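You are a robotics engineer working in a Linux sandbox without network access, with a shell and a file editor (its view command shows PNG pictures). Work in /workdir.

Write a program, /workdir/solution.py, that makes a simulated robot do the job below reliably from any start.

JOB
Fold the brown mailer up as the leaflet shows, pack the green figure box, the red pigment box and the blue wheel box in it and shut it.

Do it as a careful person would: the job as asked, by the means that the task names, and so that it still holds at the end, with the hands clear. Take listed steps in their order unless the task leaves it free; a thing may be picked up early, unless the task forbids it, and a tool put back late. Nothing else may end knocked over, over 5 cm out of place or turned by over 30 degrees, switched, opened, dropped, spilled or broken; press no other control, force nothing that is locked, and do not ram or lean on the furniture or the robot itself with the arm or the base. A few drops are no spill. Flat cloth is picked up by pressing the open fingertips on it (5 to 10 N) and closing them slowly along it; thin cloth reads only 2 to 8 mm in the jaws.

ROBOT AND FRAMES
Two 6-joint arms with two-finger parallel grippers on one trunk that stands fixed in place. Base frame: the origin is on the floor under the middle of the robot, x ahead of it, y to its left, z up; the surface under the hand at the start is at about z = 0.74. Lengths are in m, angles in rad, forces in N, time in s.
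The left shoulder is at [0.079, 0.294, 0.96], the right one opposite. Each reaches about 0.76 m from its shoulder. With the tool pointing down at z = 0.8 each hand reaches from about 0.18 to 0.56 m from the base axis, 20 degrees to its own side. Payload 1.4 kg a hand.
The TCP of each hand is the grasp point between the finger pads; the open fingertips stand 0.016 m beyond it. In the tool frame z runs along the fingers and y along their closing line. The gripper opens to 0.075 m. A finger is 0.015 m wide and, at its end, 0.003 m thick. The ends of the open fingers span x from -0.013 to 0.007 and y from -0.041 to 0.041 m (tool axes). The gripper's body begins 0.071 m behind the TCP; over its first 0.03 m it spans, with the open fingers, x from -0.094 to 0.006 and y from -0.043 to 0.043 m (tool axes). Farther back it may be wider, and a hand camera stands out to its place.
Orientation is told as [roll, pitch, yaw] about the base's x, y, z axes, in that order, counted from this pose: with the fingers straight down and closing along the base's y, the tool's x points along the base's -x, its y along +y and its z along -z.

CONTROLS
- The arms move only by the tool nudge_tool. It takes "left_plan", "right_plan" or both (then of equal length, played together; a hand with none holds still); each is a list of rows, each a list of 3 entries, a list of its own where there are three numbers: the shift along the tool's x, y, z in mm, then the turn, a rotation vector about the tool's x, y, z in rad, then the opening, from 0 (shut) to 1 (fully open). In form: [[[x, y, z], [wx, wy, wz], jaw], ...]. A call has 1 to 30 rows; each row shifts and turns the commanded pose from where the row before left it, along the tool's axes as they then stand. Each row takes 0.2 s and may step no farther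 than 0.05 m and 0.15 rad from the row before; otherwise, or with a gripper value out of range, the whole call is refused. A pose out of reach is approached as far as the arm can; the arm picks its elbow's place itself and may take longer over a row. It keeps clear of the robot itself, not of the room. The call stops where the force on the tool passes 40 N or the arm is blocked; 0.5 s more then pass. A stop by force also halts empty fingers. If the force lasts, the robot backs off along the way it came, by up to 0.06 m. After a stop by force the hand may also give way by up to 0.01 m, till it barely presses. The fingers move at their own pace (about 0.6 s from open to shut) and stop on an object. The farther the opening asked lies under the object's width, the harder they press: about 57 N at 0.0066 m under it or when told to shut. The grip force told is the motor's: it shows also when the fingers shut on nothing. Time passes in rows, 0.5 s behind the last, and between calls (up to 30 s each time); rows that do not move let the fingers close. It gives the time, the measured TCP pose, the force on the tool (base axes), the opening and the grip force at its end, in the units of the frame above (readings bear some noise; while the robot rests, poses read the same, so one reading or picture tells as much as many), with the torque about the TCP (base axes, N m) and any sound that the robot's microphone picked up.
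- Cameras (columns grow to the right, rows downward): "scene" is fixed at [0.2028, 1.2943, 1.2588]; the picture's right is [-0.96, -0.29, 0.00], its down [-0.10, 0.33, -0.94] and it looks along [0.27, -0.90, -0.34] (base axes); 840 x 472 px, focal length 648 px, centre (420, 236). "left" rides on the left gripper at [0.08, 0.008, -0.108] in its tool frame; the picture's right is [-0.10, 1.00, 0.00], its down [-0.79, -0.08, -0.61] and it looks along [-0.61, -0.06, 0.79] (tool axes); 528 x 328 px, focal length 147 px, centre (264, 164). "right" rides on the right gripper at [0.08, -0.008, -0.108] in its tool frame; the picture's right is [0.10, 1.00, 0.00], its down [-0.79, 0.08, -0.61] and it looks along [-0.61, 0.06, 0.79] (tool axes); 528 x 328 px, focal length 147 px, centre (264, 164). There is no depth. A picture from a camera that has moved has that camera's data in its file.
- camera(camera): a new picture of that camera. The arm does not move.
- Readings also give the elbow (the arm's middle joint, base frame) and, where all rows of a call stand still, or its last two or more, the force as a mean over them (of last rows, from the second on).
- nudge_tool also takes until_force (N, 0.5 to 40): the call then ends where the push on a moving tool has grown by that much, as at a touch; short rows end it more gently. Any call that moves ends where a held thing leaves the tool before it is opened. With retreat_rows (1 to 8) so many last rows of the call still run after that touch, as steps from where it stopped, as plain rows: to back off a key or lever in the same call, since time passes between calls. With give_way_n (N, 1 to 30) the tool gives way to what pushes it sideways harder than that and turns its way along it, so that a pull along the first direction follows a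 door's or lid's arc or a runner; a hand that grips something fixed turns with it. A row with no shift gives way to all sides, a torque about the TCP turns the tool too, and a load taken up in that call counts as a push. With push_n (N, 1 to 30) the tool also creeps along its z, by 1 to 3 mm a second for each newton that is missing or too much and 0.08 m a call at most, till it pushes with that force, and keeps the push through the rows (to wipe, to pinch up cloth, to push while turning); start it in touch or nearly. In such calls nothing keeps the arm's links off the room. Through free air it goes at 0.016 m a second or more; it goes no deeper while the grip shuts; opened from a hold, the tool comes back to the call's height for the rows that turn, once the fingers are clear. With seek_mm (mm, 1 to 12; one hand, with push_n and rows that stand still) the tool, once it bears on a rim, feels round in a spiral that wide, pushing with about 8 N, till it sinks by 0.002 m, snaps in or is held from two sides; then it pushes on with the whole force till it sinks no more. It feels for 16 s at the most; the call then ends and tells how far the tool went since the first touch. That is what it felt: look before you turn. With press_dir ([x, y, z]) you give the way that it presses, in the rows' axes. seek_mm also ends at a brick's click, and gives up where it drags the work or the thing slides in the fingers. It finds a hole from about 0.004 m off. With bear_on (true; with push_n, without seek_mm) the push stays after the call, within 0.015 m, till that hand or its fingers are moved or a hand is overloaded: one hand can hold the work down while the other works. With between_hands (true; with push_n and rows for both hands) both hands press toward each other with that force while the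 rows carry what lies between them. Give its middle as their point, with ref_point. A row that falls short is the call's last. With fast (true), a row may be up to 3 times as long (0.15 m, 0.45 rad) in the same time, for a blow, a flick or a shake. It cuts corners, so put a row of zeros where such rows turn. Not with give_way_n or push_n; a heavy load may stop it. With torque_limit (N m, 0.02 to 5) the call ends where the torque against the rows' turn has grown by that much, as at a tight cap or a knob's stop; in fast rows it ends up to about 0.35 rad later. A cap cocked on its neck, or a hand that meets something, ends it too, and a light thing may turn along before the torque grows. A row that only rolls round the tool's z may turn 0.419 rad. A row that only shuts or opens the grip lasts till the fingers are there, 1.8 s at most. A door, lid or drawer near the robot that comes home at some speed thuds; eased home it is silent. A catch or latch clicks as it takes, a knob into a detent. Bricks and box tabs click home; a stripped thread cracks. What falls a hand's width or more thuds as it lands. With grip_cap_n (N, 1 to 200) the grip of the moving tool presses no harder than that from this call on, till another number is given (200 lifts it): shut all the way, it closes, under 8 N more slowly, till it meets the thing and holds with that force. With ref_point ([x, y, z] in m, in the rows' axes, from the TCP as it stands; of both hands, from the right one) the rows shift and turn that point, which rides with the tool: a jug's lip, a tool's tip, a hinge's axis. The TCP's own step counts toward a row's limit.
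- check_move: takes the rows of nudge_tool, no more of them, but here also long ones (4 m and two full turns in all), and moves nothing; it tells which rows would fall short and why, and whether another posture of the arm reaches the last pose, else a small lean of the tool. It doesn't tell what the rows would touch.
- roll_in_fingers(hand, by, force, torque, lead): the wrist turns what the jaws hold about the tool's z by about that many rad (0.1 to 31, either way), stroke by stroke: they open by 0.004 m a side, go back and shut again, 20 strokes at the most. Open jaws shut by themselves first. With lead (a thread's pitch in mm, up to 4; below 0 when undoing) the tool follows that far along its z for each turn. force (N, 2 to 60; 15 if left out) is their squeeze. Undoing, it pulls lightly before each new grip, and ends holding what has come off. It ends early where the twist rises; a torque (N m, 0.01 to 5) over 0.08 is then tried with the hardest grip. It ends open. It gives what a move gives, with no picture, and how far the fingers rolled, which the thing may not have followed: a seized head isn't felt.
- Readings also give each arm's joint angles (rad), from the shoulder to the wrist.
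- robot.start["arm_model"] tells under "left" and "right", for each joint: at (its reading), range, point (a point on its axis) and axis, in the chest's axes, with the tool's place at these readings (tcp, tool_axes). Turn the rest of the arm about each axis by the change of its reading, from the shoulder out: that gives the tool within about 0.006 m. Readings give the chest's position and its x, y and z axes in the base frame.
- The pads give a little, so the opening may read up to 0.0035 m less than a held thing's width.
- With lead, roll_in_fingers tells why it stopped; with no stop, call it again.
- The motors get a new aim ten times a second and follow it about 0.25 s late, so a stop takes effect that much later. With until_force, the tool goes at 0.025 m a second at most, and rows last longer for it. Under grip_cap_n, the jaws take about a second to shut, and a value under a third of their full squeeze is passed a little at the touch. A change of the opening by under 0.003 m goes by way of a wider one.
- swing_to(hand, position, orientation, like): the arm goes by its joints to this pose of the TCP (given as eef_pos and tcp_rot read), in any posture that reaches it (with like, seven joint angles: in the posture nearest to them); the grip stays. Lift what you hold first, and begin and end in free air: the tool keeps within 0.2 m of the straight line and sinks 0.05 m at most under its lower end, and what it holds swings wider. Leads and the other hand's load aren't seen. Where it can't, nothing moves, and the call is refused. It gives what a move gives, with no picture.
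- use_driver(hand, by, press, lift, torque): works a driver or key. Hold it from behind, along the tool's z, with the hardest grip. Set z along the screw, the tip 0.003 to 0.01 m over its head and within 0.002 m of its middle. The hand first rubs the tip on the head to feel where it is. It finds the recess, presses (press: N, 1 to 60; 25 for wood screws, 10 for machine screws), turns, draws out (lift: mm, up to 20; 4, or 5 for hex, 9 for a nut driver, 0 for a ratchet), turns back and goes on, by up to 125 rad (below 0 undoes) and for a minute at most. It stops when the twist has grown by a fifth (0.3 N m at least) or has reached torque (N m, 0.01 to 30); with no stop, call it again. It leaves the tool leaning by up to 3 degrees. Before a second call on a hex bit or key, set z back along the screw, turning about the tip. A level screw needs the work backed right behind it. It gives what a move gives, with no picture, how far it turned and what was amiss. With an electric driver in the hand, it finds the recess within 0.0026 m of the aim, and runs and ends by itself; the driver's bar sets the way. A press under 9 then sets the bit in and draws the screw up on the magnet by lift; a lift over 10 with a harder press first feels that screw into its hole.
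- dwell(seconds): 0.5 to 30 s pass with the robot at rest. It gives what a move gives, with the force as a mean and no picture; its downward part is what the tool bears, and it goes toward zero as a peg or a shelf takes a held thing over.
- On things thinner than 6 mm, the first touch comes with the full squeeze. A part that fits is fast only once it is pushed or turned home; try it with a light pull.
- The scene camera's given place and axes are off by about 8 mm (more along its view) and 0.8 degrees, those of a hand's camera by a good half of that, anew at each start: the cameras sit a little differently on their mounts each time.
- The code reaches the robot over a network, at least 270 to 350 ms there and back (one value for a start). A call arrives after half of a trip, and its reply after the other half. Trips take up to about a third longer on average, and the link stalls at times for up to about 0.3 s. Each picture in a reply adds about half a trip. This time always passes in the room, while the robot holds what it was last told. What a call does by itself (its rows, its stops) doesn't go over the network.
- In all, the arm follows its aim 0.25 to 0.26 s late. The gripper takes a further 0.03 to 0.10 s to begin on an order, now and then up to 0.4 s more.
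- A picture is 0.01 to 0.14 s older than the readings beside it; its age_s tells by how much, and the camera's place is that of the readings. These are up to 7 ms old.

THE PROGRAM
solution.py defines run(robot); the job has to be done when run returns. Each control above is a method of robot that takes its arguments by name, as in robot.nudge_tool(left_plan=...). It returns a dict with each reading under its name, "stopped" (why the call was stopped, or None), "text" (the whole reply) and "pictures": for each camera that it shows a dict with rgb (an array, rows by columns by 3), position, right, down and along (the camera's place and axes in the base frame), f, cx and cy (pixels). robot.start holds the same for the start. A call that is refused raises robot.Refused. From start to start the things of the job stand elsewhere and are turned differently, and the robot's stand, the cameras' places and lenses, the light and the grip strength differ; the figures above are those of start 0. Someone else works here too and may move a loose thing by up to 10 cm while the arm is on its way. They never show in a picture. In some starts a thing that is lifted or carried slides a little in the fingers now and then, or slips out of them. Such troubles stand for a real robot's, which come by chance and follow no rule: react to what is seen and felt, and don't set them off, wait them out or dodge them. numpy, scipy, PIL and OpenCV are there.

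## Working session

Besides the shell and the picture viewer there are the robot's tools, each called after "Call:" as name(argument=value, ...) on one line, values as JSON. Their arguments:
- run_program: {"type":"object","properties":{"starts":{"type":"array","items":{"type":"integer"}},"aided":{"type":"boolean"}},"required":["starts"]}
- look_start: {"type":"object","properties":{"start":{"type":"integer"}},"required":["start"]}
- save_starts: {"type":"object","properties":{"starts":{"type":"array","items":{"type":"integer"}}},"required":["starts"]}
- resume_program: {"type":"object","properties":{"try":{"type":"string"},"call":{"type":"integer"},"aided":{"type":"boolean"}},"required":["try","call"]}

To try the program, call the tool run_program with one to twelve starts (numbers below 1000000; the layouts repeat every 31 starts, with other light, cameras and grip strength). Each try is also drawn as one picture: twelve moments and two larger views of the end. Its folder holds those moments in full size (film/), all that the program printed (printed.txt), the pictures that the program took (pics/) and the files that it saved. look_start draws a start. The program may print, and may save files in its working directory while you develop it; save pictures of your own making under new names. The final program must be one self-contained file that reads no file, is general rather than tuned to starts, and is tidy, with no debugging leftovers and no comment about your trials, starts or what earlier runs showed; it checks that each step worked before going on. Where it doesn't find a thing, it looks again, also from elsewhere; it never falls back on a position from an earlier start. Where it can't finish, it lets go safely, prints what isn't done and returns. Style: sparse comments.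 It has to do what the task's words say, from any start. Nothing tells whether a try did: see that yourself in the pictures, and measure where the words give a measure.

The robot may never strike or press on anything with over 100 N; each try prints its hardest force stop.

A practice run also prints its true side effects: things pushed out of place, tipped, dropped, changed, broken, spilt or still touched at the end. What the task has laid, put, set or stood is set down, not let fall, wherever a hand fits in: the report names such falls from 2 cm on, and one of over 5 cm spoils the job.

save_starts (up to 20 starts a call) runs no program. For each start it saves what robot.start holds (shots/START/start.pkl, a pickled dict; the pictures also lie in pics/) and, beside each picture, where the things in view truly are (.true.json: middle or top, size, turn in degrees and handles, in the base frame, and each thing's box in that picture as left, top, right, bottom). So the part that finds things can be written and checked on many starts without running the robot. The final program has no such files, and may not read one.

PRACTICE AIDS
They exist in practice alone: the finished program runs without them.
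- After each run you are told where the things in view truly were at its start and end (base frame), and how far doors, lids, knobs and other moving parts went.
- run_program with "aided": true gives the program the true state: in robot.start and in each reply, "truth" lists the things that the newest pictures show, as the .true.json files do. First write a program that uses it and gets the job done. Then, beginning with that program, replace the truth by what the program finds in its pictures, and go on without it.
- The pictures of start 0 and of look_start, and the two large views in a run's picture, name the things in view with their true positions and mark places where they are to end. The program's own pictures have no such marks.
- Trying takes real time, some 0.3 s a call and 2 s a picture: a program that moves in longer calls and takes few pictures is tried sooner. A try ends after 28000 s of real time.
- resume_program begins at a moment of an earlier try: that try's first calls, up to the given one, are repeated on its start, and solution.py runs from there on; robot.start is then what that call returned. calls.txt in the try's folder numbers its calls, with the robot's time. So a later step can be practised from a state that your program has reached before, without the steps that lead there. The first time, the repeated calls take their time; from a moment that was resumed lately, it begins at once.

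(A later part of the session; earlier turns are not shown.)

```bash
cd /workdir; for d in runs/137*; do echo $d $(grep -E '^## 9|^TROUBLE|FAILED|leant|Error|crack|thud|out of reach' $d/log.txt | cut -c1-150); done
```

```text
runs/137_start152 ## 9 438,13,-89 fw:90 bw:90 l:92 tf:88
runs/137_start153 ## 9 432,-3,-92 fw:90 bw:91 l:92 tf:88
runs/137_start154 TXT left hand out of reach, approached as far as the arm can: row 19 (row 19: joint 4 at its end (1 is at the shoulder); short by 0.003 m and 0.017 r ## 9 405,13,-90 fw:90 bw:91 l:91 tf:88
runs/137_start155 ## 9 415,4,-91 fw:90 bw:90 l:92 tf:88
runs/137_start156 TROUBLE 87 a pose is out of the left arm's reach drag TXT left hand out of reach, approached as far as the arm can: row 2 (row 2: the arm would meet the other arm; short by 0.005 m and 0.017 rad) TXT left hand out of reach, approached as far as the arm can: row 2 (row 2: the arm would meet the other arm; short by 0.009 m and 0.035 rad) ## 9 404,7,-90 fw:89 bw:91 l:91 tf:89
runs/137_start157 TXT right hand out of reach, approached as far as the arm can: row 17 (row 17: the arm would meet the robot's body; short by 0.011 m and 0.052 rad) TXT right hand out of reach, approached as far as the arm can: row 1 (row 1: the arm would meet the robot's body; short by 0.003 m and 0.017 rad) TXT right hand out of reach, approached as far as the arm can: row 1 (row 1: the arm would meet the robot's body; short by 0.012 m and 0.017 rad) TXT right hand out of reach, approached as far as the arm can: row 19 (row 19: the arm would meet the robot's body; short by 0.011 m and 0.052 rad) TXT right hand out of reach, approached as far as the arm can: row 1 (row 1: the arm would meet the robot's body; short by 0.003 m and 0.017 rad) TXT right hand out of reach, approached as far as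 the arm can: row 1 (row 1: the arm would meet the robot's body; short by 0.009 m and 0.017 rad) TXT right hand out of reach, approached as far as the arm can: row 2 (row 2: the arm would meet the robot's body; short by 0.007 m and 0.0 rad) TROUBLE 118 not found: blue wheel box pick_box locate_boxes TXT right hand out of reach, approached as far as the arm can: row 17 (row 17: the arm would meet the robot's body; short by 0.014 m and 0.07 rad) TXT right hand out of reach, approached as far as the arm can: row 1 (row 1: the arm would meet the robot's body; short by 0.01 m and 0.017 rad) TXT right hand out of reach, approached as far as the arm can: row 2 (row 2: the arm would meet the robot's body; short by 0.007 m and 0.0 rad) TXT right hand out of reach, approached as far as the arm can: row 17 (row 17: the arm would meet the robot's body; short by 0.017 m and 0.087 rad) TXT right hand out of reach, approached as far as the arm can: row 1 (row 1: the arm would meet the robot's body; short by 0.016 m and 0.07 rad) TXT right hand out of reach, approached as far as the arm can: row 1 (row 1: the arm would meet the robot's body; short by 0.011 m and 0.052 rad) TXT right hand out of reach, approached as far as the arm can: row 1 (row 1: the arm would meet the robot's body; short by 0.009 m and 0.052 rad) TXT right hand out of reach, approached as far as the arm can: row 1 (row 1: the arm would meet the robot's body; short by 0.011 m and 0.017 rad) TXT right hand out of reach, approached as far as the arm can: row 2 (row 2: the arm would meet the robot's body; short by 0.005 m and 0.0 rad) TXT right hand out of reach, approached as far as the arm can: row 17 (row 17: the arm would meet the robot's body; short by 0.014 m and 0.052 rad) TXT right hand out of reach, approached as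 far as the arm can: row 1 (row 1: the arm would meet the robot's body; short by 0.009 m and 0.035 rad) TROUBLE 182 it found no way there; nothing moved pick_box pull_box travel anchor call call _answer TXT right hand out of reach, approached as far as the arm can: row 15 (row 15: the arm would meet the robot's body; short by 0.006 m and 0.035 rad) TXT right hand out of reach, approached as far as the arm can: row 1 (row 1: the arm would meet the robot's body; short by 0.007 m and 0.035 rad) TXT right hand out of reach, approached as far as the arm can: row 1 (row 1: the arm would meet the robot's body; short by 0.013 m and 0.07 rad) TXT right hand out of reach, approached as far as the arm can: row 1 (row 1: the arm would meet the robot's body; short by 0.009 m and 0.052 rad) TXT right hand out of reach, approached as far as the arm can: row 1 (row 1: the arm would meet the robot's body; short by 0.006 m and 0.017 rad) TXT right hand out of reach, approached as far as the arm can: row 2 (row 2: the arm would meet the robot's body; short by 0.015 m and 0.017 rad) TXT right hand out of reach, approached as far as the arm can: row 19 (row 19: the arm would meet the robot's body; short by 0.015 m and 0.07 rad) TXT right hand out of reach, approached as far as the arm can: row 1 (row 1: the arm would meet the robot's body; short by 0.009 m and 0.035 rad) TXT right hand out of reach, approached as far as the arm can: row 1 (row 1: the arm would meet the robot's body; short by 0.007 m and 0.035 rad) TXT right hand out of reach, approached as far as the arm can: row 1 (row 1: the arm would meet the robot's body; short by 0.008 m and 0.035 rad) TXT right hand out of reach, approached as far as the arm can: row 1 (row 1: the arm would meet the robot's body; short by 0.01 m and 0.017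 rad) TXT right hand out of reach, approached as far as the arm can: row 2 (row 2: the arm would meet the robot's body; short by 0.005 m and 0.0 rad) TXT right hand out of reach, approached as far as the arm can: row 1 (row 1: the arm would meet the robot's body; short by 0.005 m and 0.0 rad) TXT right hand out of reach, approached as far as the arm can: row 2 (row 2: the arm would meet the robot's body; short by 0.012 m and 0.017 rad) TXT right hand out of reach, approached as far as the arm can: row 19 (row 19: the arm would meet the robot's body; short by 0.017 m and 0.07 rad) TXT right hand out of reach, approached as far as the arm can: row 1 (row 1: the arm would meet the robot's body; short by 0.007 m and 0.035 rad) TXT right hand out of reach, approached as far as the arm can: row 1 (row 1: the arm would meet the robot's body; short by 0.008 m and 0.035 rad) TXT right hand out of reach, approached as far as the arm can: row 1 (row 1: the arm would meet the robot's body; short by 0.007 m and 0.035 rad) TXT right hand out of reach, approached as far as the arm can: row 1 (row 1: the arm would meet the robot's body; short by 0.007 m and 0.0 rad) TXT right hand out of reach, approached as far as the arm can: row 2 (row 2: the arm would meet the robot's body; short by 0.014 m and 0.017 rad) TXT right hand out of reach, approached as far as the arm can: row 19 (row 19: the arm would meet the robot's body; short by 0.007 m and 0.035 rad) TXT right hand out of reach, approached as far as the arm can: row 2 (row 2: the arm would meet the robot's body; short by 0.003 m and 0.0 rad) TXT right hand out of reach, approached as far as the arm can: row 1 (row 1: the arm would meet the robot's body; short by 0.009 m and 0.0 rad) TXT right hand out of reach, approached as far as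 the arm can: row 20 (row 20: the arm would meet the robot's body; short by 0.009 m and 0.035 rad) TXT right hand out of reach, approached as far as the arm can: row 1 (row 1: the arm would meet the robot's body; short by 0.005 m and 0.017 rad) TXT right hand out of reach, approached as far as the arm can: row 1 (row 1: the arm would meet the robot's body; short by 0.006 m and 0.017 rad) TXT right hand out of reach, approached as far as the arm can: row 1 (row 1: the arm would meet the robot's body; short by 0.013 m and 0.017 rad) TXT right hand out of reach, approached as far as the arm can: row 3 (row 3: the arm would meet the robot's body; short by 0.013 m and 0.017 rad) TXT right hand out of reach, approached as far as the arm can: row 19 (row 19: the arm would meet the robot's body; short by 0.015 m and 0.07 rad) TXT right hand out of reach, approached as far as the arm can: row 1 (row 1: the arm would meet the robot's body; short by 0.005 m and 0.017 rad) TXT right hand out of reach, approached as far as the arm can: row 1 (row 1: the arm would meet the robot's body; short by 0.006 m and 0.035 rad) TXT right hand out of reach, approached as far as the arm can: row 1 (row 1: the arm would meet the robot's body; short by 0.006 m and 0.035 rad) TXT right hand out of reach, approached as far as the arm can: row 1 (row 1: the arm would meet the robot's body; short by 0.011 m and 0.017 rad) TROUBLE 360 the blue wheel box could not be picked up pick_box TXT right hand out of reach, approached as far as the arm can: row 18 (row 18: the arm would meet the robot's body; short by 0.018 m and 0.052 rad) TXT right hand out of reach, approached as far as the arm can: row 1 (row 1: the arm would meet the robot's body; short by 0.005 m and 0.017 rad) TXT right hand out of reach, approached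 as far as the arm can: row 1 (row 1: the arm would meet the robot's body; short by 0.007 m and 0.035 rad) TXT right hand out of reach, approached as far as the arm can: row 1 (row 1: the arm would meet the robot's body; short by 0.007 m and 0.035 rad) TXT right hand out of reach, approached as far as the arm can: row 1 (row 1: the arm would meet the robot's body; short by 0.015 m and 0.017 rad) TXT right hand out of reach, approached as far as the arm can: row 1 (row 1: the arm would meet the robot's body; short by 0.006 m and 0.017 rad) TXT right hand out of reach, approached as far as the arm can: row 2 (row 2: the arm would meet the robot's body; short by 0.006 m and 0.0 rad) TXT right hand out of reach, approached as far as the arm can: row 17 (row 17: the arm would meet the robot's body; short by 0.018 m and 0.087 rad) TXT right hand out of reach, approached as far as the arm can: row 1 (row 1: the arm would meet the robot's body; short by 0.008 m and 0.035 rad) TXT right hand out of reach, approached as far as the arm can: row 1 (row 1: the arm would meet the robot's body; short by 0.008 m and 0.035 rad) TXT right hand out of reach, approached as far as the arm can: row 1 (row 1: the arm would meet the robot's body; short by 0.008 m and 0.035 rad) TXT right hand out of reach, approached as far as the arm can: row 1 (row 1: the arm would meet the robot's body; short by 0.01 m and 0.017 rad) TXT right hand out of reach, approached as far as the arm can: row 1 (row 1: the arm would meet the robot's body; short by 0.014 m and 0.017 rad) TXT right hand out of reach, approached as far as the arm can: row 6 (row 6: the arm would meet the other arm; short by 0.006 m and 0.017 rad) TXT right hand out of reach, approached as far as the arm can: row 1 (row 1: the arm would meet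 the other arm; short by 0.036 m and 0.052 rad) TXT right hand out of reach, approached as far as the arm can: row 1 (row 1: the arm would meet the other arm; short by 0.045 m and 0.052 rad) TXT right hand out of reach, approached as far as the arm can: row 1 (row 1: the arm would meet the other arm; short by 0.038 m and 0.035 rad) TROUBLE 442 an arm fell short pick_box pull_box travel ## FAILED
runs/137_start158 ## 9 438,13,-90 fw:90 bw:90 l:92 tf:88
runs/137_start159 TROUBLE 484 a pose is out of the left arm's reach square_walls ## 9 427,6,-91 fw:90 l:92 tf:88
runs/137_start160 TXT right hand out of reach, approached as far as the arm can: row 2 (row 2: the arm would meet the other arm; short by 0.014 m and 0.035 rad) TXT right hand out of reach, approached as far as the arm can: row 1 (row 1: the arm would meet the other arm; short by 0.013 m and 0.035 rad) TXT right hand out of reach, approached as far as the arm can: row 1 (row 1: the arm would meet the other arm; short by 0.016 m and 0.052 rad) TXT right hand out of reach, approached as far as the arm can: row 1 (row 1: the arm would meet the other arm; short by 0.014 m and 0.035 rad) TXT right hand out of reach, approached as far as the arm can: row 1 (row 1: the arm would meet the other arm; short by 0.016 m and 0.052 rad) TXT right hand out of reach, approached as far as the arm can: row 1 (row 1: the arm would meet the other arm; short by 0.014 m and 0.035 rad) TXT right hand out of reach, approached as far as the arm can: row 1 (row 1: the arm would meet the other arm; short by 0.016 m and 0.052 rad) TXT right hand out of reach, approached as far as the arm can: row 1 (row 1: the arm would meet the other arm; short by 0.015 m and 0.035 rad) TXT heard: thud ## 9 423,9,-89 fw:89 bw:91 l:91 tf:88
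runs/137_start161 ## 9 419,14,-88 fw:90 bw:91 l:91 tf:88
runs/137_start162 ## 9 419,8,-91 fw:90 bw:90 l:92 tf:88
runs/137_start163 ## 9 438,1,-91 fw:90 bw:91 l:92 tf:88
```

```bash
cd /workdir && cat parts && wc -l src/*.py && cat src/prep.py
```

```text
kin card body see rig track prep fold pack shut steps
    92 src/body.py
    92 src/card.py
    24 src/clear.py
   117 src/dev.py
   107 src/dev0.py
    56 src/dev1.py
    12 src/dev2.py
   399 src/fold.py
    86 src/kin.py
    46 src/pack.py
   245 src/prep.py
   176 src/rig.py
   242 src/see.py
   171 src/shut.py
    66 src/steps.py
   121 src/track.py
  2052 total


WORK_PLACE = vec(0.378, 0.068, -127)
WORK_EDGE, PARKING_LINE = -0.262, -0.325
DRAG_STAGES = 7
BOX_GRIP, FULL_GRIP = 16, 200
BOX_VIEWPOINTS = ((0.5, -0.16, 24), (0.34, -0.16, 24), (0.32, -0.26, 4), (0.31, -0.11, 0), (0.6, -0.05, 24), (0.6, -0.28, 24),
                  (0.45, 0.05, 24), (0.3, -0.3, 24), (0.46, -0.24, 6))


def within_reach(hand, pose, least=0):
    """The pose, leaning away from the shoulder as far as the reach demands."""
    axis = unit(np.cross(pose.tip - vec(0.06, 0.3 * SIDE[hand], 0), (0, 0, 1)))
    for lean in range(least, 57, 2):
        leant = pose.but(R=turn(axis * np.radians(lean)) @ pose.R)
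        if leant.margin(hand) > 0.12:
            break
    return leant


def leaning(hand, point, heading=0.0, least=0):
    return within_reach(hand, Pose(point, rot("z", heading) @ DOWN), least)


def rest(cell, hands=HANDS):
    for hand in hands:
        cell.travel(hand, REST[hand], cell.mailer)


def locate_blank(cell):
    for shift in (None, (0.1, -0.04, 0), (0.04, 0.1, 0.02)):
        for hand in HANDS if shift else ():
            cell.travel(hand, leaning(hand, REST[hand].tip + shift), cell.mailer)
        views = [cell.picture(name) for name in ("scene", *HANDS)]
        cell.expect(find_blank(views), 20, 5)
        if cell.fit(views, (30, 20, 12, 8, 5, 3, 3), learn=True) > 0.6:
            return
    raise Trouble("the flat mailer was not found")


def calibrate(cell, count, seed):
    """Learns the arms' errors by looking at the flat blank from many postures."""
    random = np.random.default_rng(seed)
    for hand in HANDS:
        side, other, seen = SIDE[hand], arm_points(OTHER[hand], REST[OTHER[hand]]), 0
        for _ in range(500):
            x, y, z, lean, tilt, heading = random.uniform((0.3, 0.0, 0.8, -35, -10, -75), (0.55, 0.18, 0.92, 55, 45, 50))
            pose = Pose(vec(x, 0.6 * cell.mailer.origin[1] + side * y, z),
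                        rot("x", -side * lean) @ rot("y", -tilt) @ rot("z", side * heading) @ DOWN, 0.5)
            if pose.margin(hand) > 0.2 and min(clearances(hand, pose, cell.mailer, other).values()) > 45:
                cell.travel(hand, pose, cell.mailer)
                if cell.fit([cell.picture(hand)], (20, 12, 8, 5, 3, 3), learn=True) < 0.6:
                    locate_blank(cell)
                seen += 1
            if seen == count:
                break
        rest(cell, [hand])


def survey(cell):
    for hand in HANDS:
        cell.anchor(hand)
    cell.move(REST)
    locate_blank(cell)
    calibrate(cell, 6, 1)


def locate_boxes(cell, names):
    places = {}
    for x, y, lean in BOX_VIEWPOINTS:
        pose = leaning("right", vec(x, y, 0.93), least=lean).but(jaw=1.0)
        if any(gap < 6 for name, gap in clearances("right", pose, cell.mailer).items() if name in PANELS):
            continue
        cell.travel("right", pose, cell.mailer)
        for camera in ("right", "scene"):
            view = cell.picture(camera)
            found = {name: find_box(view, name) for name in names if name not in places}
            places.update({name: place for name, place in found.items() if place is not None})
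            if len(places) == len(names):
                return places
    raise Trouble("not found: " + ", ".join(name for name in names if name not in places))


def box_grip(place, tilt, jaw=1.0):
    return Pose(vec(*place[:2], TABLE + 0.005), rot("z", place[2]) @ rot("y", -tilt) @ DOWN, jaw)


def choose_grip(cell, place, tilts):
    """The heading and tilt at which the right hand can take a box across its width, or None."""
    options = []
    for heading in (place[2], place[2] + 180):
        for tilt in tilts:
            pose = box_grip(vec(*place[:2], heading), tilt)
            margin = min(pose.raised(mm).margin("right") for mm in (0, 70))
            room = clearances("right", pose, cell.mailer)
            if margin > 0.07 and room["trunk"] > 20:
                squeeze = max(0, *(-gap if name == "room" else 4 * (8 - gap) for name, gap in room.items() if name != "table"))
                options.append((abs(tilt) + 2 * squeeze - 40 * min(margin, 0.3), heading, tilt))
    return min(options)[1:] if options else None


def pull_box(cell, place):
    """Draws a box to where it can be gripped, with a fingertip pressed on it."""
    def ease(pose):
        room = clearances("right", pose, cell.mailer)
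        return min(300 * pose.margin("right"), room["trunk"], room["room"] + 25, 30) - 10 * pose.R[2, 2]

    top, up = vec(*place[:2], TABLE + 0.019), vec(0, 0, 0.04)
    way = vec(0.4, -0.22, top[2]) - top
    way *= min(1, 0.14 / np.linalg.norm(way))
    points = [top + up, *np.linspace(top, top + way, 4), top + way + up]
    paths = [[leaning("right", point, heading) for point in points] for heading in range(-90, 91, 30)]
    above, *slide, clear = max(paths, key=lambda path: min(map(ease, path)))
    pulling = [pose.but(force=3 * unit(way) - (0, 0, 5)) for pose in slide[1:]]
    cell.travel("right", above, cell.mailer)
    cell.move({"right": [slide[0], slide[0].pressing(5), *pulling, slide[-1], clear]}, step=10)


def pick_box(cell, name, place, tilts):
    """Lifts a box with one of these tilts of the hand, and returns the tilt."""
    width = BOXES[name][1]
    for _ in range(8):
        grip = choose_grip(cell, place, tilts)
        if grip is None:
            pull_box(cell, place)
            place = locate_boxes(cell, [name])[name]
            continue
        heading, tilt = grip
        cell.travel("right", box_grip(vec(*place[:2], heading), tilt).raised(65), cell.mailer)
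        near = find_box(cell.picture("right"), name)
        if near is None:
            near = locate_boxes(cell, [name])[name]
            cell.travel("right", box_grip(vec(*place[:2], heading), tilt).raised(65), cell.mailer)
        near[2] = heading + (near[2] - heading + 90) % 180 - 90
        pose = box_grip(near, tilt)
        if np.linalg.norm((near - place)[:2]) > 0.02 or abs(near[2] - heading) > 15 or pose.margin("right") < 0.04:
            place = near
            continue
        shut = pose.but(jaw=(width - 9) / 75)
        cell.move({"right": [pose.raised(25), pose, pose] + [shut] * 6 + [shut.raised(50)]}, step=12, grip_cap_n=BOX_GRIP)
        if holds_box(cell, name):
            cell.picked_at = shut
            return tilt
        cell.move({"right": [shut, pose, pose, pose.raised(60)]}, step=12)
        place = locate_boxes(cell, [name])[name]
    raise Trouble(f"the {name} could not be picked up")


def holds_box(cell, name):
    return -6.5 < cell.arms["right"].gap * 1000 - BOXES[name][1] < 4


def parking_place(name, places, nearest):
    """A free place for a box beside the work area."""
    def gap(place):
        own = np.float32(footprint(place, vec(*BOXES[name]) + (0, 30)) * 1000)
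        rims = [np.linspace(a, b, 8) for other in places if other != name
                for corners in [footprint(places[other], vec(*BOXES[other]) + (0, 30)) * 1000] for a in corners for b in corners]
        return min(-cv2.pointPolygonTest(own, tuple(point), True) for point in np.vstack(rims))

    options = [vec(x, PARKING_LINE, 0) for x in np.arange(nearest + BOXES[name][0] / 2000, 0.67, 0.01)]
    return max(options, key=lambda place: min(gap(place), 10) - 10 * place[0])


def clear_boxes(cell):
    """Moves the boxes out of the area that the folding needs."""
    for _ in range(7):
        places = locate_boxes(cell, BOXES)
        outlines = {name: footprint(places[name], BOXES[name]) for name in BOXES}
        waiting = [name for name in BOXES if outlines[name][:, 1].max() > WORK_EDGE]
        if not waiting:
            return
        name = min(waiting, key=lambda name: np.linalg.norm(places[name][:2] - (0.35, -0.35)))
        nearest = np.clip(min(outline[:, 0].min() for outline in outlines.values()), 0.26, 0.31)
        goal = parking_place(name, places, nearest)
        tilts = [tilt for tilt in range(-20, 41, 10) if min(box_grip(goal, tilt).raised(mm).margin("right") for mm in (0, 60)) > 0.07]
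        tilt = pick_box(cell, name, places[name], tilts)
        down, free = box_grip(goal, tilt, cell.arms["right"].aim.jaw), box_grip(goal, tilt)
        cell.travel("right", down.raised(50), cell.mailer)
        cell.move({"right": [down, down, free, free, free.raised(60)] if holds_box(cell, name) else free.raised(60)}, step=12)


def drag_paths(cell, goal):
    """For two fingertips pressed on the blank: their poses while it slides to the goal, or None."""
    stages = [Mailer.at(*place) for place in np.linspace(cell.mailer.place, goal, DRAG_STAGES)]
    swing = np.linspace(-0.5, 0.5, DRAG_STAGES) * (goal[2] - cell.mailer.place[2])
    spots = [(u, v) for u in (-70, 0, 70) for v in range(-100, 281, 48)] + [(u, v) for u in (-220, -140, 140, 220) for v in (-30, 30)]
    options = {hand: [] for hand in HANDS}
    for hand in HANDS:
        for spot in spots:
            points = np.array([stage.point(*spot, 4) for stage in stages])
            if points[:, 0].min() > 0.335 and np.linalg.norm(points[:, :2] - (0.06, 0.3 * SIDE[hand]), axis=1).max() < 0.585:
                options[hand].append(points)
    middle = np.array([stage.point(0, 60, 4) for stage in stages])
    pairs = [(np.linalg.norm((a + b) / 2 - middle, axis=1).max() - 2 * min((a - b)[:, 1].min(), 0.22), i, j)
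             for i, a in enumerate(options["left"]) for j, b in enumerate(options["right"]) if (a - b)[:, 1].min() > 0.13]
    for _, *chosen in sorted(pairs)[:5]:
        paths = {hand: [leaning(hand, point, heading, 15) for point, heading in zip(options[hand][i], swing)]
                 for hand, i in zip(HANDS, chosen)}
        if all(clearances("left", a, cell.mailer, arm_points("right", b))["other arm"] > 15 for a, b in zip(*paths.values())):
            return paths
    return None


def strained(cell):
    return any(np.linalg.norm(arm.felt) > 22 for arm in cell.arms.values())


def drag(cell, paths, push=7):
    """Slides the blank along under two fingertips, and stops early if one of them digs in."""
    press = vec(0, 0, -push)
    for hand in HANDS:
        cell.travel(hand, paths[hand][0].raised(30), cell.mailer)
    cell.move({hand: [path[0], path[0].but(force=press)] for hand, path in paths.items()}, step=10)
    for i in range(1, DRAG_STAGES):
        cell.move({hand: path[i].but(force=press + 0.6 * push * unit(path[i].tip - path[i - 1].tip + 1e-9))
                   for hand, path in paths.items()}, step=10)
        if strained(cell):
            break
    for _ in range(3):
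        lags = {hand: np.clip(paths[hand][i].tip - arm.pose.tip, -0.012, 0.012) * (1, 1, 0) for hand, arm in cell.arms.items()}
        if max(map(np.linalg.norm, lags.values())) > 0.004 and not strained(cell):
            cell.move({hand: arm.aim.but(tip=arm.aim.tip + lags[hand]) for hand, arm in cell.arms.items()}, step=5)
    cell.move({hand: [cell.arms[hand].pose.but(force=press, jaw=0.0), path[i].raised(10), path[i].raised(70)]
               for hand, path in paths.items()}, step=15)


def place_blank(cell):
    """Slides and turns the flat blank to the work place; wide turns are made further left, away from the boxes."""
    for _ in range(20):
        rest(cell)
        locate_blank(cell)
        place = cell.mailer.place
        way = WORK_PLACE - place
        way[2] = (way[2] + 200) % 360 - 200
        if np.linalg.norm(way[:2]) < 0.012 and abs(way[2]) < 3.5:
            return calibrate(cell, 9, 2)
        if abs(way[2]) > 50:
            way[2] = np.sign(way[2]) * 45
            way[:2] = vec(0.44, 0.09) - Mailer.at(*place[:2], place[2] + way[2]).point(0, 70, 0)[:2]
        paths = next(filter(None, (drag_paths(cell, place + way * share) for share in (1, 0.7, 0.45, 0.25))), None)
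        if paths is None:
            raise Trouble("the mailer is out of reach")
        drag(cell, paths)
    raise Trouble("the mailer would not slide into place")
```

```bash
cd /workdir && cat src/see.py
```

```text
BALL = np.array([unit((x, y, z)) for x in (-1, 0, 1) for y in (-1, 0, 1) for z in (-1, 0, 1) if x or y or z])


class View:
    """A picture with the camera's pose; R's columns are the picture's right, down and along."""

    def __init__(self, name, picture):
        self.name, self.rgb = name, picture["rgb"]
        self.given = vec(*picture["position"]), np.column_stack([picture[k] for k in ("right", "down", "along")])
        self.p, self.R = self.given
        self.q, self.sensitivity = None, np.eye(6)
        self.f, self.centre = picture["f"], vec(picture["cx"], picture["cy"]) - 0.5
        self.log = np.log(cv2.GaussianBlur(self.rgb.astype(np.float32), (0, 0), 0.6) + 6)
        self.hidden, self.evidence = np.zeros(self.rgb.shape[:2], np.uint8), None

    def mount(self, q, flex):
        p, R, _, _ = forward_kinematics(self.name, q)
        self.q, self.given = q + flex, ((self.p - p) @ R, R.T @ self.R)

    def correct(self, errors, slack=np.zeros(6)):
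        """Places the camera for these errors of its joints and its mount."""
        p, R = self.given[0] + errors[-6:-3], turn(errors[-3:]) @ self.given[1]
        if self.q is not None:
            tcp, tool, joints, axes = forward_kinematics(self.name, self.q + errors[:6])
            p, R = tcp + tool @ p, tool @ R
            self.sensitivity = np.hstack([np.hstack([np.cross(axes, p - joints), axes]).T, block_diag(tool, tool)])
        self.p, self.R = p + slack[:3], turn(slack[3:]) @ R

    def gradient(self, points, directions):
        """How each point's pixel moves along its direction as the point moves."""
        local = (points - self.p) @ self.R
        deeper = -(directions * local[:, :2]).sum(1) / local[:, 2]
        return np.column_stack([directions, deeper]) * self.f / local[:, 2:] @ self.R.T

    def project(self, points):
        local = (points - self.p) @ self.R
        return self.centre + self.f * local[..., :2] / np.maximum(local[..., 2:], 1e-4)

    def sample(self, image, pixels, outside=0.0):
        if not len(pixels):
            return np.zeros(pixels.shape[:-1] + image.shape[2:])
        flat = np.clip(pixels, -9, 4000).astype(np.float32).reshape(len(pixels), -1, 2)
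        values = cv2.remap(image, flat, None, cv2.INTER_LINEAR, borderValue=[outside] * 3)
        return values.reshape(pixels.shape[:-1] + image.shape[2:])

    def hide_arm(self, hand, pose):
        own = hand == self.name
        for points, radius in arm_parts(hand, pose)[:-2 if own else None]:
            skin = (points[:, None] + BALL * (radius + (0.003 if own else 0.009))).reshape(-1, 3)
            skin = skin[(skin - self.p) @ self.R[:, 2] > 0.01]
            if len(skin):
                cv2.fillConvexPoly(self.hidden, cv2.convexHull(self.project(skin).astype(np.int32)), 1)

    def balance(self):
        """Takes out the colour cast: the table is the least red of the large bright areas under the hands."""
        grid = np.stack(np.meshgrid(np.arange(0.2, 0.8, 0.01), np.arange(-0.45, 0.55, 0.01), [TABLE]), -1).reshape(-1, 3)
        pixels = self.project(grid)
        colours = self.sample(cv2.blur(self.log, (5, 5)), pixels)[self.sample(self.hidden, pixels, 1) == 0]
        if len(colours) < 50:
            colours = self.log[::8, ::8].reshape(-1, 3)
        colours = colours[colours[:, 1] > np.percentile(colours[:, 1], 90) - 0.8]
        warmth = colours[:, 0] - colours[:, 2]
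        self.log = self.log - np.median(colours[warmth < np.percentile(warmth, 10) + 0.12], axis=0).astype(np.float32)
        coarse = cv2.blur(self.log, (3, 3))[::2, ::2]
        self.evidence = (2 * cardness(coarse) - 1) * (1 - darkness(coarse)) * (self.hidden[::2, ::2] == 0)


def darkness(colour):
    return np.clip((-1.6 - colour[..., 0]) / 0.3, 0, 1)


def cardness(colour):
    """1 for the card's brown, 0 for table, wall, robot and boxes; takes balanced log colours."""
    red, yellow = colour[..., 0] - colour[..., 1], colour[..., 1] - colour[..., 2]
    return np.clip(np.minimum.reduce([(red - 0.08) / 0.07, (0.52 - red) / 0.1, (yellow - 0.08) / 0.08, 1 - darkness(colour)]), 0, 1)


def outline_samples():
    """Points along every panel's edges: panel number, flat point, outward normal, panel across a crease or -1."""
    rows = []
    for i, (_, _, _, outline) in enumerate(PANELS.values()):
        corners = np.array(outline, float)
        for a, b in zip(corners, np.roll(corners, -1, 0)):
            count = int(np.linalg.norm(b - a) / 7)
            normal = unit([b[1] - a[1], a[0] - b[0]])
            for k in range(count):
                point = a + (b - a) * (k + 0.5) / count
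                notch, tab = point[1] < -130 and abs(point[0]) < 16, abs(point[0]) > 253 and 16 < abs(point[1]) < 48
                if not notch and not tab:
                    across = [j for j in range(len(PANELS)) if beyond(j, point + normal * 0.3) < 0]
                    rows.append((i, *point, *normal, across[0] if across else -1))
    rows = np.array(rows)
    pad = ((0, 0), (0, 1))
    return rows[:, 0].astype(int), np.pad(rows[:, 1:3], pad) / 1000, np.pad(rows[:, 3:5], pad), rows[:, 5].astype(int)


EDGE_PANEL, EDGE_POINT, EDGE_NORMAL, EDGE_ACROSS = outline_samples()


def first_hit(frames, eye, points):
    """For rays from the eye through the points: the share of the way at which each meets card, and which panel."""
    nearest, which = np.full(len(points), np.inf), np.full(len(points), -1)
    for i, (p, R) in enumerate(zip(*frames)):
        start, ray = (eye - p) @ R, (points - eye) @ R
        share = (np.sign(start[2]) * 0.0015 - start[2]) / (ray[:, 2] + 1e-12)
        hit = (share > 0) & (share < nearest) & (beyond(i, (start[:2] + ray[:, :2] * share[:, None]) * 1000) < 0.3)
        nearest[hit], which[hit] = share[hit], i
    return nearest, which


def carry(frames, panels, flat):
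    return frames[0][panels] + np.einsum("nij,nj->ni", frames[1][panels], flat)


def visible_edges(view, frames):
    """Edge samples that the view should show: panel, flat point, pixel, outward normal, whether no card lies behind."""
    normals = frames[1][EDGE_PANEL, :, 2]
    sight = view.p - carry(frames, EDGE_PANEL, EDGE_POINT)
    facing = (sight * normals).sum(1) / np.linalg.norm(sight, axis=1)
    flat = EDGE_POINT + np.outer(np.sign(facing), (0, 0, 0.0015))
    points = carry(frames, EDGE_PANEL, flat)
    pixels = view.project(points)
    along = view.project(carry(frames, EDGE_PANEL, flat + np.cross(EDGE_NORMAL, (0, 0, 0.001)))) - pixels
    inward = view.project(carry(frames, EDGE_PANEL, flat - EDGE_NORMAL * 0.001)) - pixels
    out = along[:, ::-1] * (1, -1) / (np.linalg.norm(along, axis=1)[:, None] + 1e-9)
    out *= -np.sign((out * inward).sum(1))[:, None]
    bent = (EDGE_ACROSS < 0) | ((normals * frames[1][EDGE_ACROSS, :, 2]).sum(1) < 0.8)
    keep = bent & (np.abs(facing) > 0.15) & (first_hit(frames, view.p, points)[0] > 0.985)
    for shift in (-4, 4):
        keep &= view.sample(view.hidden, pixels + out * shift, 1) == 0
    rays = np.column_stack([(pixels + out * 3 - view.centre)[keep] / view.f, np.ones(keep.sum())]) @ view.R.T
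    alone = first_hit(frames, view.p, view.p + rays)[1] < 0
    return EDGE_PANEL[keep], flat[keep], pixels[keep], out[keep], alone


def edge_profiles(view, pixels, out, alone, reach):
    """How much each place within reach pixels across a predicted edge looks like the end of a card face."""
    steps = np.arange(-reach - 3, reach + 3.1, 0.5)
    line = pixels[:, None] + out[:, None] * steps[:, None]
    colour = np.mean([view.sample(view.log, line + (out[:, ::-1] * (k, -k))[:, None]) for k in (-1.5, 0, 1.5)], axis=0)
    card = cardness(colour)
    face = np.minimum(card + 0.8 * darkness(colour), 1)
    change = np.exp(colour[:, 8:-4] / 2) - np.exp(colour[:, 4:-8] / 2)
    strength = np.linalg.norm(change, axis=2) + 3 * np.linalg.norm(change - change.mean(2, keepdims=True), axis=2)
    inside, outside = (face[:, :-12] + face[:, 2:-10]) / 2, (card[:, 12:] + card[:, 10:-2]) / 2
    free = view.sample(view.hidden, line, 1) == 0
    score = strength / (strength + 0.15) * inside * (1 - 0.8 * outside * alone[:, None])
    return steps[6:-6], score * free[:, 12:] * free[:, :-12]


def match_edges(view, frames, reach):
    """Pairs model edge samples with edges in the picture: panel, flat point, pixel, normal, weight."""
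    panels, flat, pixels, out, alone = visible_edges(view, frames)
    if reach > 8:
        panels, flat, pixels, out, alone = (a[alone] for a in (panels, flat, pixels, out, alone))
    if not len(panels):
        return panels, flat, pixels, out, np.zeros(0)
    steps, score = edge_profiles(view, pixels, out, alone, reach)
    best = np.argmax(score * np.exp(-0.25 * (steps / reach) ** 2), axis=1)
    weight = score[np.arange(len(best)), best]
    return panels, flat, pixels + out * steps[best, None], out, weight * (weight > 0.25) * np.where(alone, 1, 0.5)


def coverage(views, mailer):
    """How much card, less other things, the pictures show within the outline of this state of the mailer."""
    shapes, total = [p + panel[3] @ R[:, :2].T / 1000 for panel, p, R in zip(PANELS.values(), *mailer.frames())], 0.0
    for view in views:
        mask = np.zeros(view.evidence.shape, np.uint8)
        for shape in shapes:
            cv2.fillConvexPoly(mask, np.int32(np.clip(view.project(shape), -3000, 3000) * 4), 1, shift=3)
        total += view.evidence[mask > 0].sum() * (90 * np.linalg.norm(view.p - (0.45, 0.03, 0.8)) / view.f) ** 2
    return total


def agreement(views, mailer):
    """How well the pictures bear out the area and the edges that this state of the mailer would show."""
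    frames, total = mailer.frames(), coverage(views, mailer)
    for view in views:
        _, _, pixels, out, alone = visible_edges(view, frames)
        if len(pixels):
            total += (edge_profiles(view, pixels, out, alone, 2)[1].max(1) - np.where(alone, 0.4, 0.25)).sum()
    return total


def find_blank(views):
    """The flat blank's rough place, by matching its outline with the card seen on the table."""
    cell, corner, half = 0.006, vec(-0.25, -0.6), 60
    grid = np.stack(np.meshgrid(np.arange(230), np.arange(250)), -1) * cell + corner
    seen = np.zeros(grid.shape[:2], np.float32)
    for view in views:
        pixels = view.project(np.dstack([grid, np.full(seen.shape, TABLE)]))
        seen += (2 * cardness(view.sample(view.log, pixels)) - 1) * (view.sample(view.hidden, pixels, 1) == 0)
    found = []
    for yaw in range(-180, 180, 3):
        shape = np.zeros((2 * half + 1,) * 2, np.float32)
        for *_, outline in PANELS.values():
            cv2.fillConvexPoly(shape, np.int32(np.round(outline @ rot("z", yaw)[:2, :2].T / 1000 / cell + half)), 1)
        pattern = 2.5 * shape - 1.5 * cv2.dilate(shape, np.ones((11, 11)))
        _, score, _, at = cv2.minMaxLoc(cv2.matchTemplate(np.clip(seen, -1, 1), pattern, cv2.TM_CCORR))
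        found.append((score, *(corner + (vec(*at) + half) * cell), yaw))
    return Mailer.at(*max(found)[1:])


BOXES = {"green figure box": (100, 55), "red pigment box": (90, 50), "blue wheel box": (80, 46)}
BOX_HEIGHT = 16


def box_colour(name, colour, strength=1.0):
    r, g, b = np.moveaxis(colour, -1, 0) / strength
    tests = {"green": (g - r > 0.14) & (g - b > 0.09), "red": r - g > 0.22 + 1.7 * np.abs(g - b),
             "blue": (b - r > 0.25) & (b - g > 0.15)}
    return tests[name.split()[0]] & (colour.max(-1) > -1.5)


def footprint(place, size, margin=0.0):
    corners = vec((1, 1), (-1, 1), (-1, -1), (1, -1)) * (vec(*size) / 2 + margin) / 1000
    return place[:2] + corners @ rot("z", place[2])[:2, :2].T


def find_box(view, name, strength=1.0):
    """A box's place (x, y, yaw) if the view shows the whole of it lying on the table, else None."""
    size, cell, corner = vec(*BOXES[name]), 0.0015, vec(0.12, -0.52)
    grid = np.stack(np.meshgrid(np.arange(500), np.arange(600)), -1) * cell + corner
    pixels = view.project(np.dstack([grid, np.full(grid.shape[:2], TABLE + BOX_HEIGHT / 1000)]))
    coloured = view.sample(np.float32(box_colour(name, view.log, strength) & (view.hidden == 0)), pixels) > 0.5
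    coloured = cv2.morphologyEx(np.uint8(coloured), cv2.MORPH_CLOSE, cv2.getStructuringElement(cv2.MORPH_ELLIPSE, (15, 15)))
    found = []
    for contour in cv2.findContours(coloured, cv2.RETR_EXTERNAL, cv2.CHAIN_APPROX_SIMPLE)[0]:
        if cv2.contourArea(contour) * (cell * 1000) ** 2 > 0.4 * size.prod():
            top = cv2.convexHull(contour)[:, 0] * cell + corner
            bottom = view.p[:2] + (top - view.p[:2]) * (view.p[2] - TABLE) / (view.p[2] - TABLE - BOX_HEIGHT / 1000)
            area, both = cv2.intersectConvexConvex(np.float32(top * 1000), np.float32(bottom * 1000))
            if area > 0:
                centre, sides, yaw = cv2.minAreaRect(both)
                misfit = np.abs(sorted(sides, reverse=True) - size + 3).max()
                found.append((misfit, centre[0] / 1000, centre[1] / 1000, yaw - 90 * (sides[0] < sides[1])))
    if found and min(found)[0] < 17:
        return vec(*min(found)[1:])
    # Glare can wash the colour out.
    return find_box(view, name, strength * 0.67) if strength > 0.5 else None
```

```bash
cd /workdir && ls runs/137_start157 && grep -v 'out of reach' runs/137_start157/log.txt | cut -c1-200 | head -60
```

```text
calls.pkl
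calls.txt
film
film.png
log.txt
marks.pkl
pics
printed.txt
solution.py
views.pkl
start M:431,234,-121,0 GRE:629,-152,748,-55,0 RED:442,-215,748,-139,0 BLU:426,-121,748,175,0
## 0 431,234,-121
== 1 32 t64.7
pick_box R386,238,53 e2,-1,-2 F0,-0,-2 g50 RED:442,-216,797,-139,1
clear_boxes R508,224,53 e1,0,-2 F-1,1,-1 g50 RED:369,-316,797,-179,0
clear_boxes R509,223,64 e1,-0,-1 F1,-1,-1 g74 RED:368,-316,748,-179,0
pick_box R311,175,52 e2,-1,-3 F-0,-0,-1 g45 BLU:425,-124,797,175,0
clear_boxes R454,312,53 e1,-1,-2 F0,-1,0 g45 BLU:470,-315,798,-179,0
clear_boxes R454,312,63 e2,-1,-2 F-1,1,-0 g75 BLU:471,-315,748,-179,0
pull_box R327,272,57 e-1,-0,-2 F-0,-1,-0 GRE:492,-185,748,-54,0
pick_box R331,272,50 e1,0,-5 F1,-0,-0 g54 GRE:491,-185,795,-55,0
clear_boxes R447,323,52 e0,1,-3 F-1,0,0 g54 GRE:473,-315,796,1,0
clear_boxes R449,320,63 e2,-2,-2 F1,-1,-1 g75 GRE:472,-315,764,1,0
pull_box R287,-104,59 e-2,-2,0 F0,0,0 g0.8 
pull_box R287,-104,59 e-2,-2,0 F0,0,0 g0.8 
pull_box R337,34,57 e3,3,-2 F2,-0,0 g0.8 
pull_box R337,34,57 e3,3,-2 F2,-0,0 g0.8 
pull_box R278,-110,57 e1,-1,-2 F-1,-0,-0 
pull_box R278,-110,57 e1,-1,-2 F-1,-0,-0 
pull_box R329,23,57 e3,1,-2 F1,-0,0 
pull_box R329,23,57 e3,1,-2 F1,-0,0 
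pull_box R329,23,57 e3,1,-2 F1,-0,0 
TROUBLE 118 not found: blue wheel box pick_box locate_boxes
## t 431,234,-121
release L-26,-118,299 e0,-0,2 F0,1,0 
release R390,255,248 e1,-0,0 F-1,1,0 g75 
pull_box R287,-102,57 e1,0,-2 F0,-0,0 
pull_box R334,30,55 e2,0,-4 F-0,-0,-1 
pull_box R334,30,55 e2,0,-4 F-0,-0,-1 
pull_box R334,30,55 e2,0,-4 F-0,-0,-1 
pull_box R287,-103,61 e0,0,0 F1,-0,-1 
pull_box R287,-103,61 e0,0,0 F1,-0,-1 
pull_box R287,-103,61 e0,0,0 F1,-0,-1 
pull_box R335,26,55 e3,3,-4 F-0,0,-0 
pull_box R335,26,55 e3,3,-4 F-0,0,-0 
pull_box R335,26,55 e3,3,-4 F-0,0,-0 
pull_box R399,136,59 e1,1,0 F-1,1,-1 
pull_box R277,-109,57 e0,0,-2 F1,0,-0 
pull_box R277,-109,57 e0,0,-2 F1,0,-0 
TROUBLE 182 it found no way there; nothing moved pick_box pull_box travel anchor call call _answer
## t 431,234,-121
release L-29,-118,298 e1,1,1 F-1,1,1 
release R277,-108,115 e-0,1,-4 F1,0,0 
pull_box R284,-105,60 e0,0,0 F-0,1,1 
pull_box R284,-105,60 e0,0,0 F-0,1,1 
pull_box R284,-105,60 e0,0,0 F-0,1,1 
pull_box R329,20,60 e0,-2,1 F-0,-0,-0 
pull_box R329,20,60 e0,-2,1 F-0,-0,-0 
pull_box R329,20,60 e0,-2,1 F-0,-0,-0 
pull_box R283,-103,58 e0,0,0 F0,0,1 
pull_box R283,-103,58 e0,0,0 F0,0,1 
pull_box R283,-103,58 e0,0,0 F0,0,1 
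pull_box R333,27,55 e3,3,-4 F0,0,-0 
pull_box R333,27,55 e3,3,-4 F0,0,-0 
pull_box R333,27,55 e3,3,-4 F0,0,-0 
pull_box R331,25,59 e-0,-2,-0 F-0,1,0 
pull_box R331,25,59 e-0,-2,-0 F-0,1,0 
pull_box R331,25,59 e-0,-2,-0 F-0,1,0 
pull_box R285,-102,59 e0,0,0 F1,0,0 
pull_box R285,-102,59 e0,0,0 F1,0,0 
```

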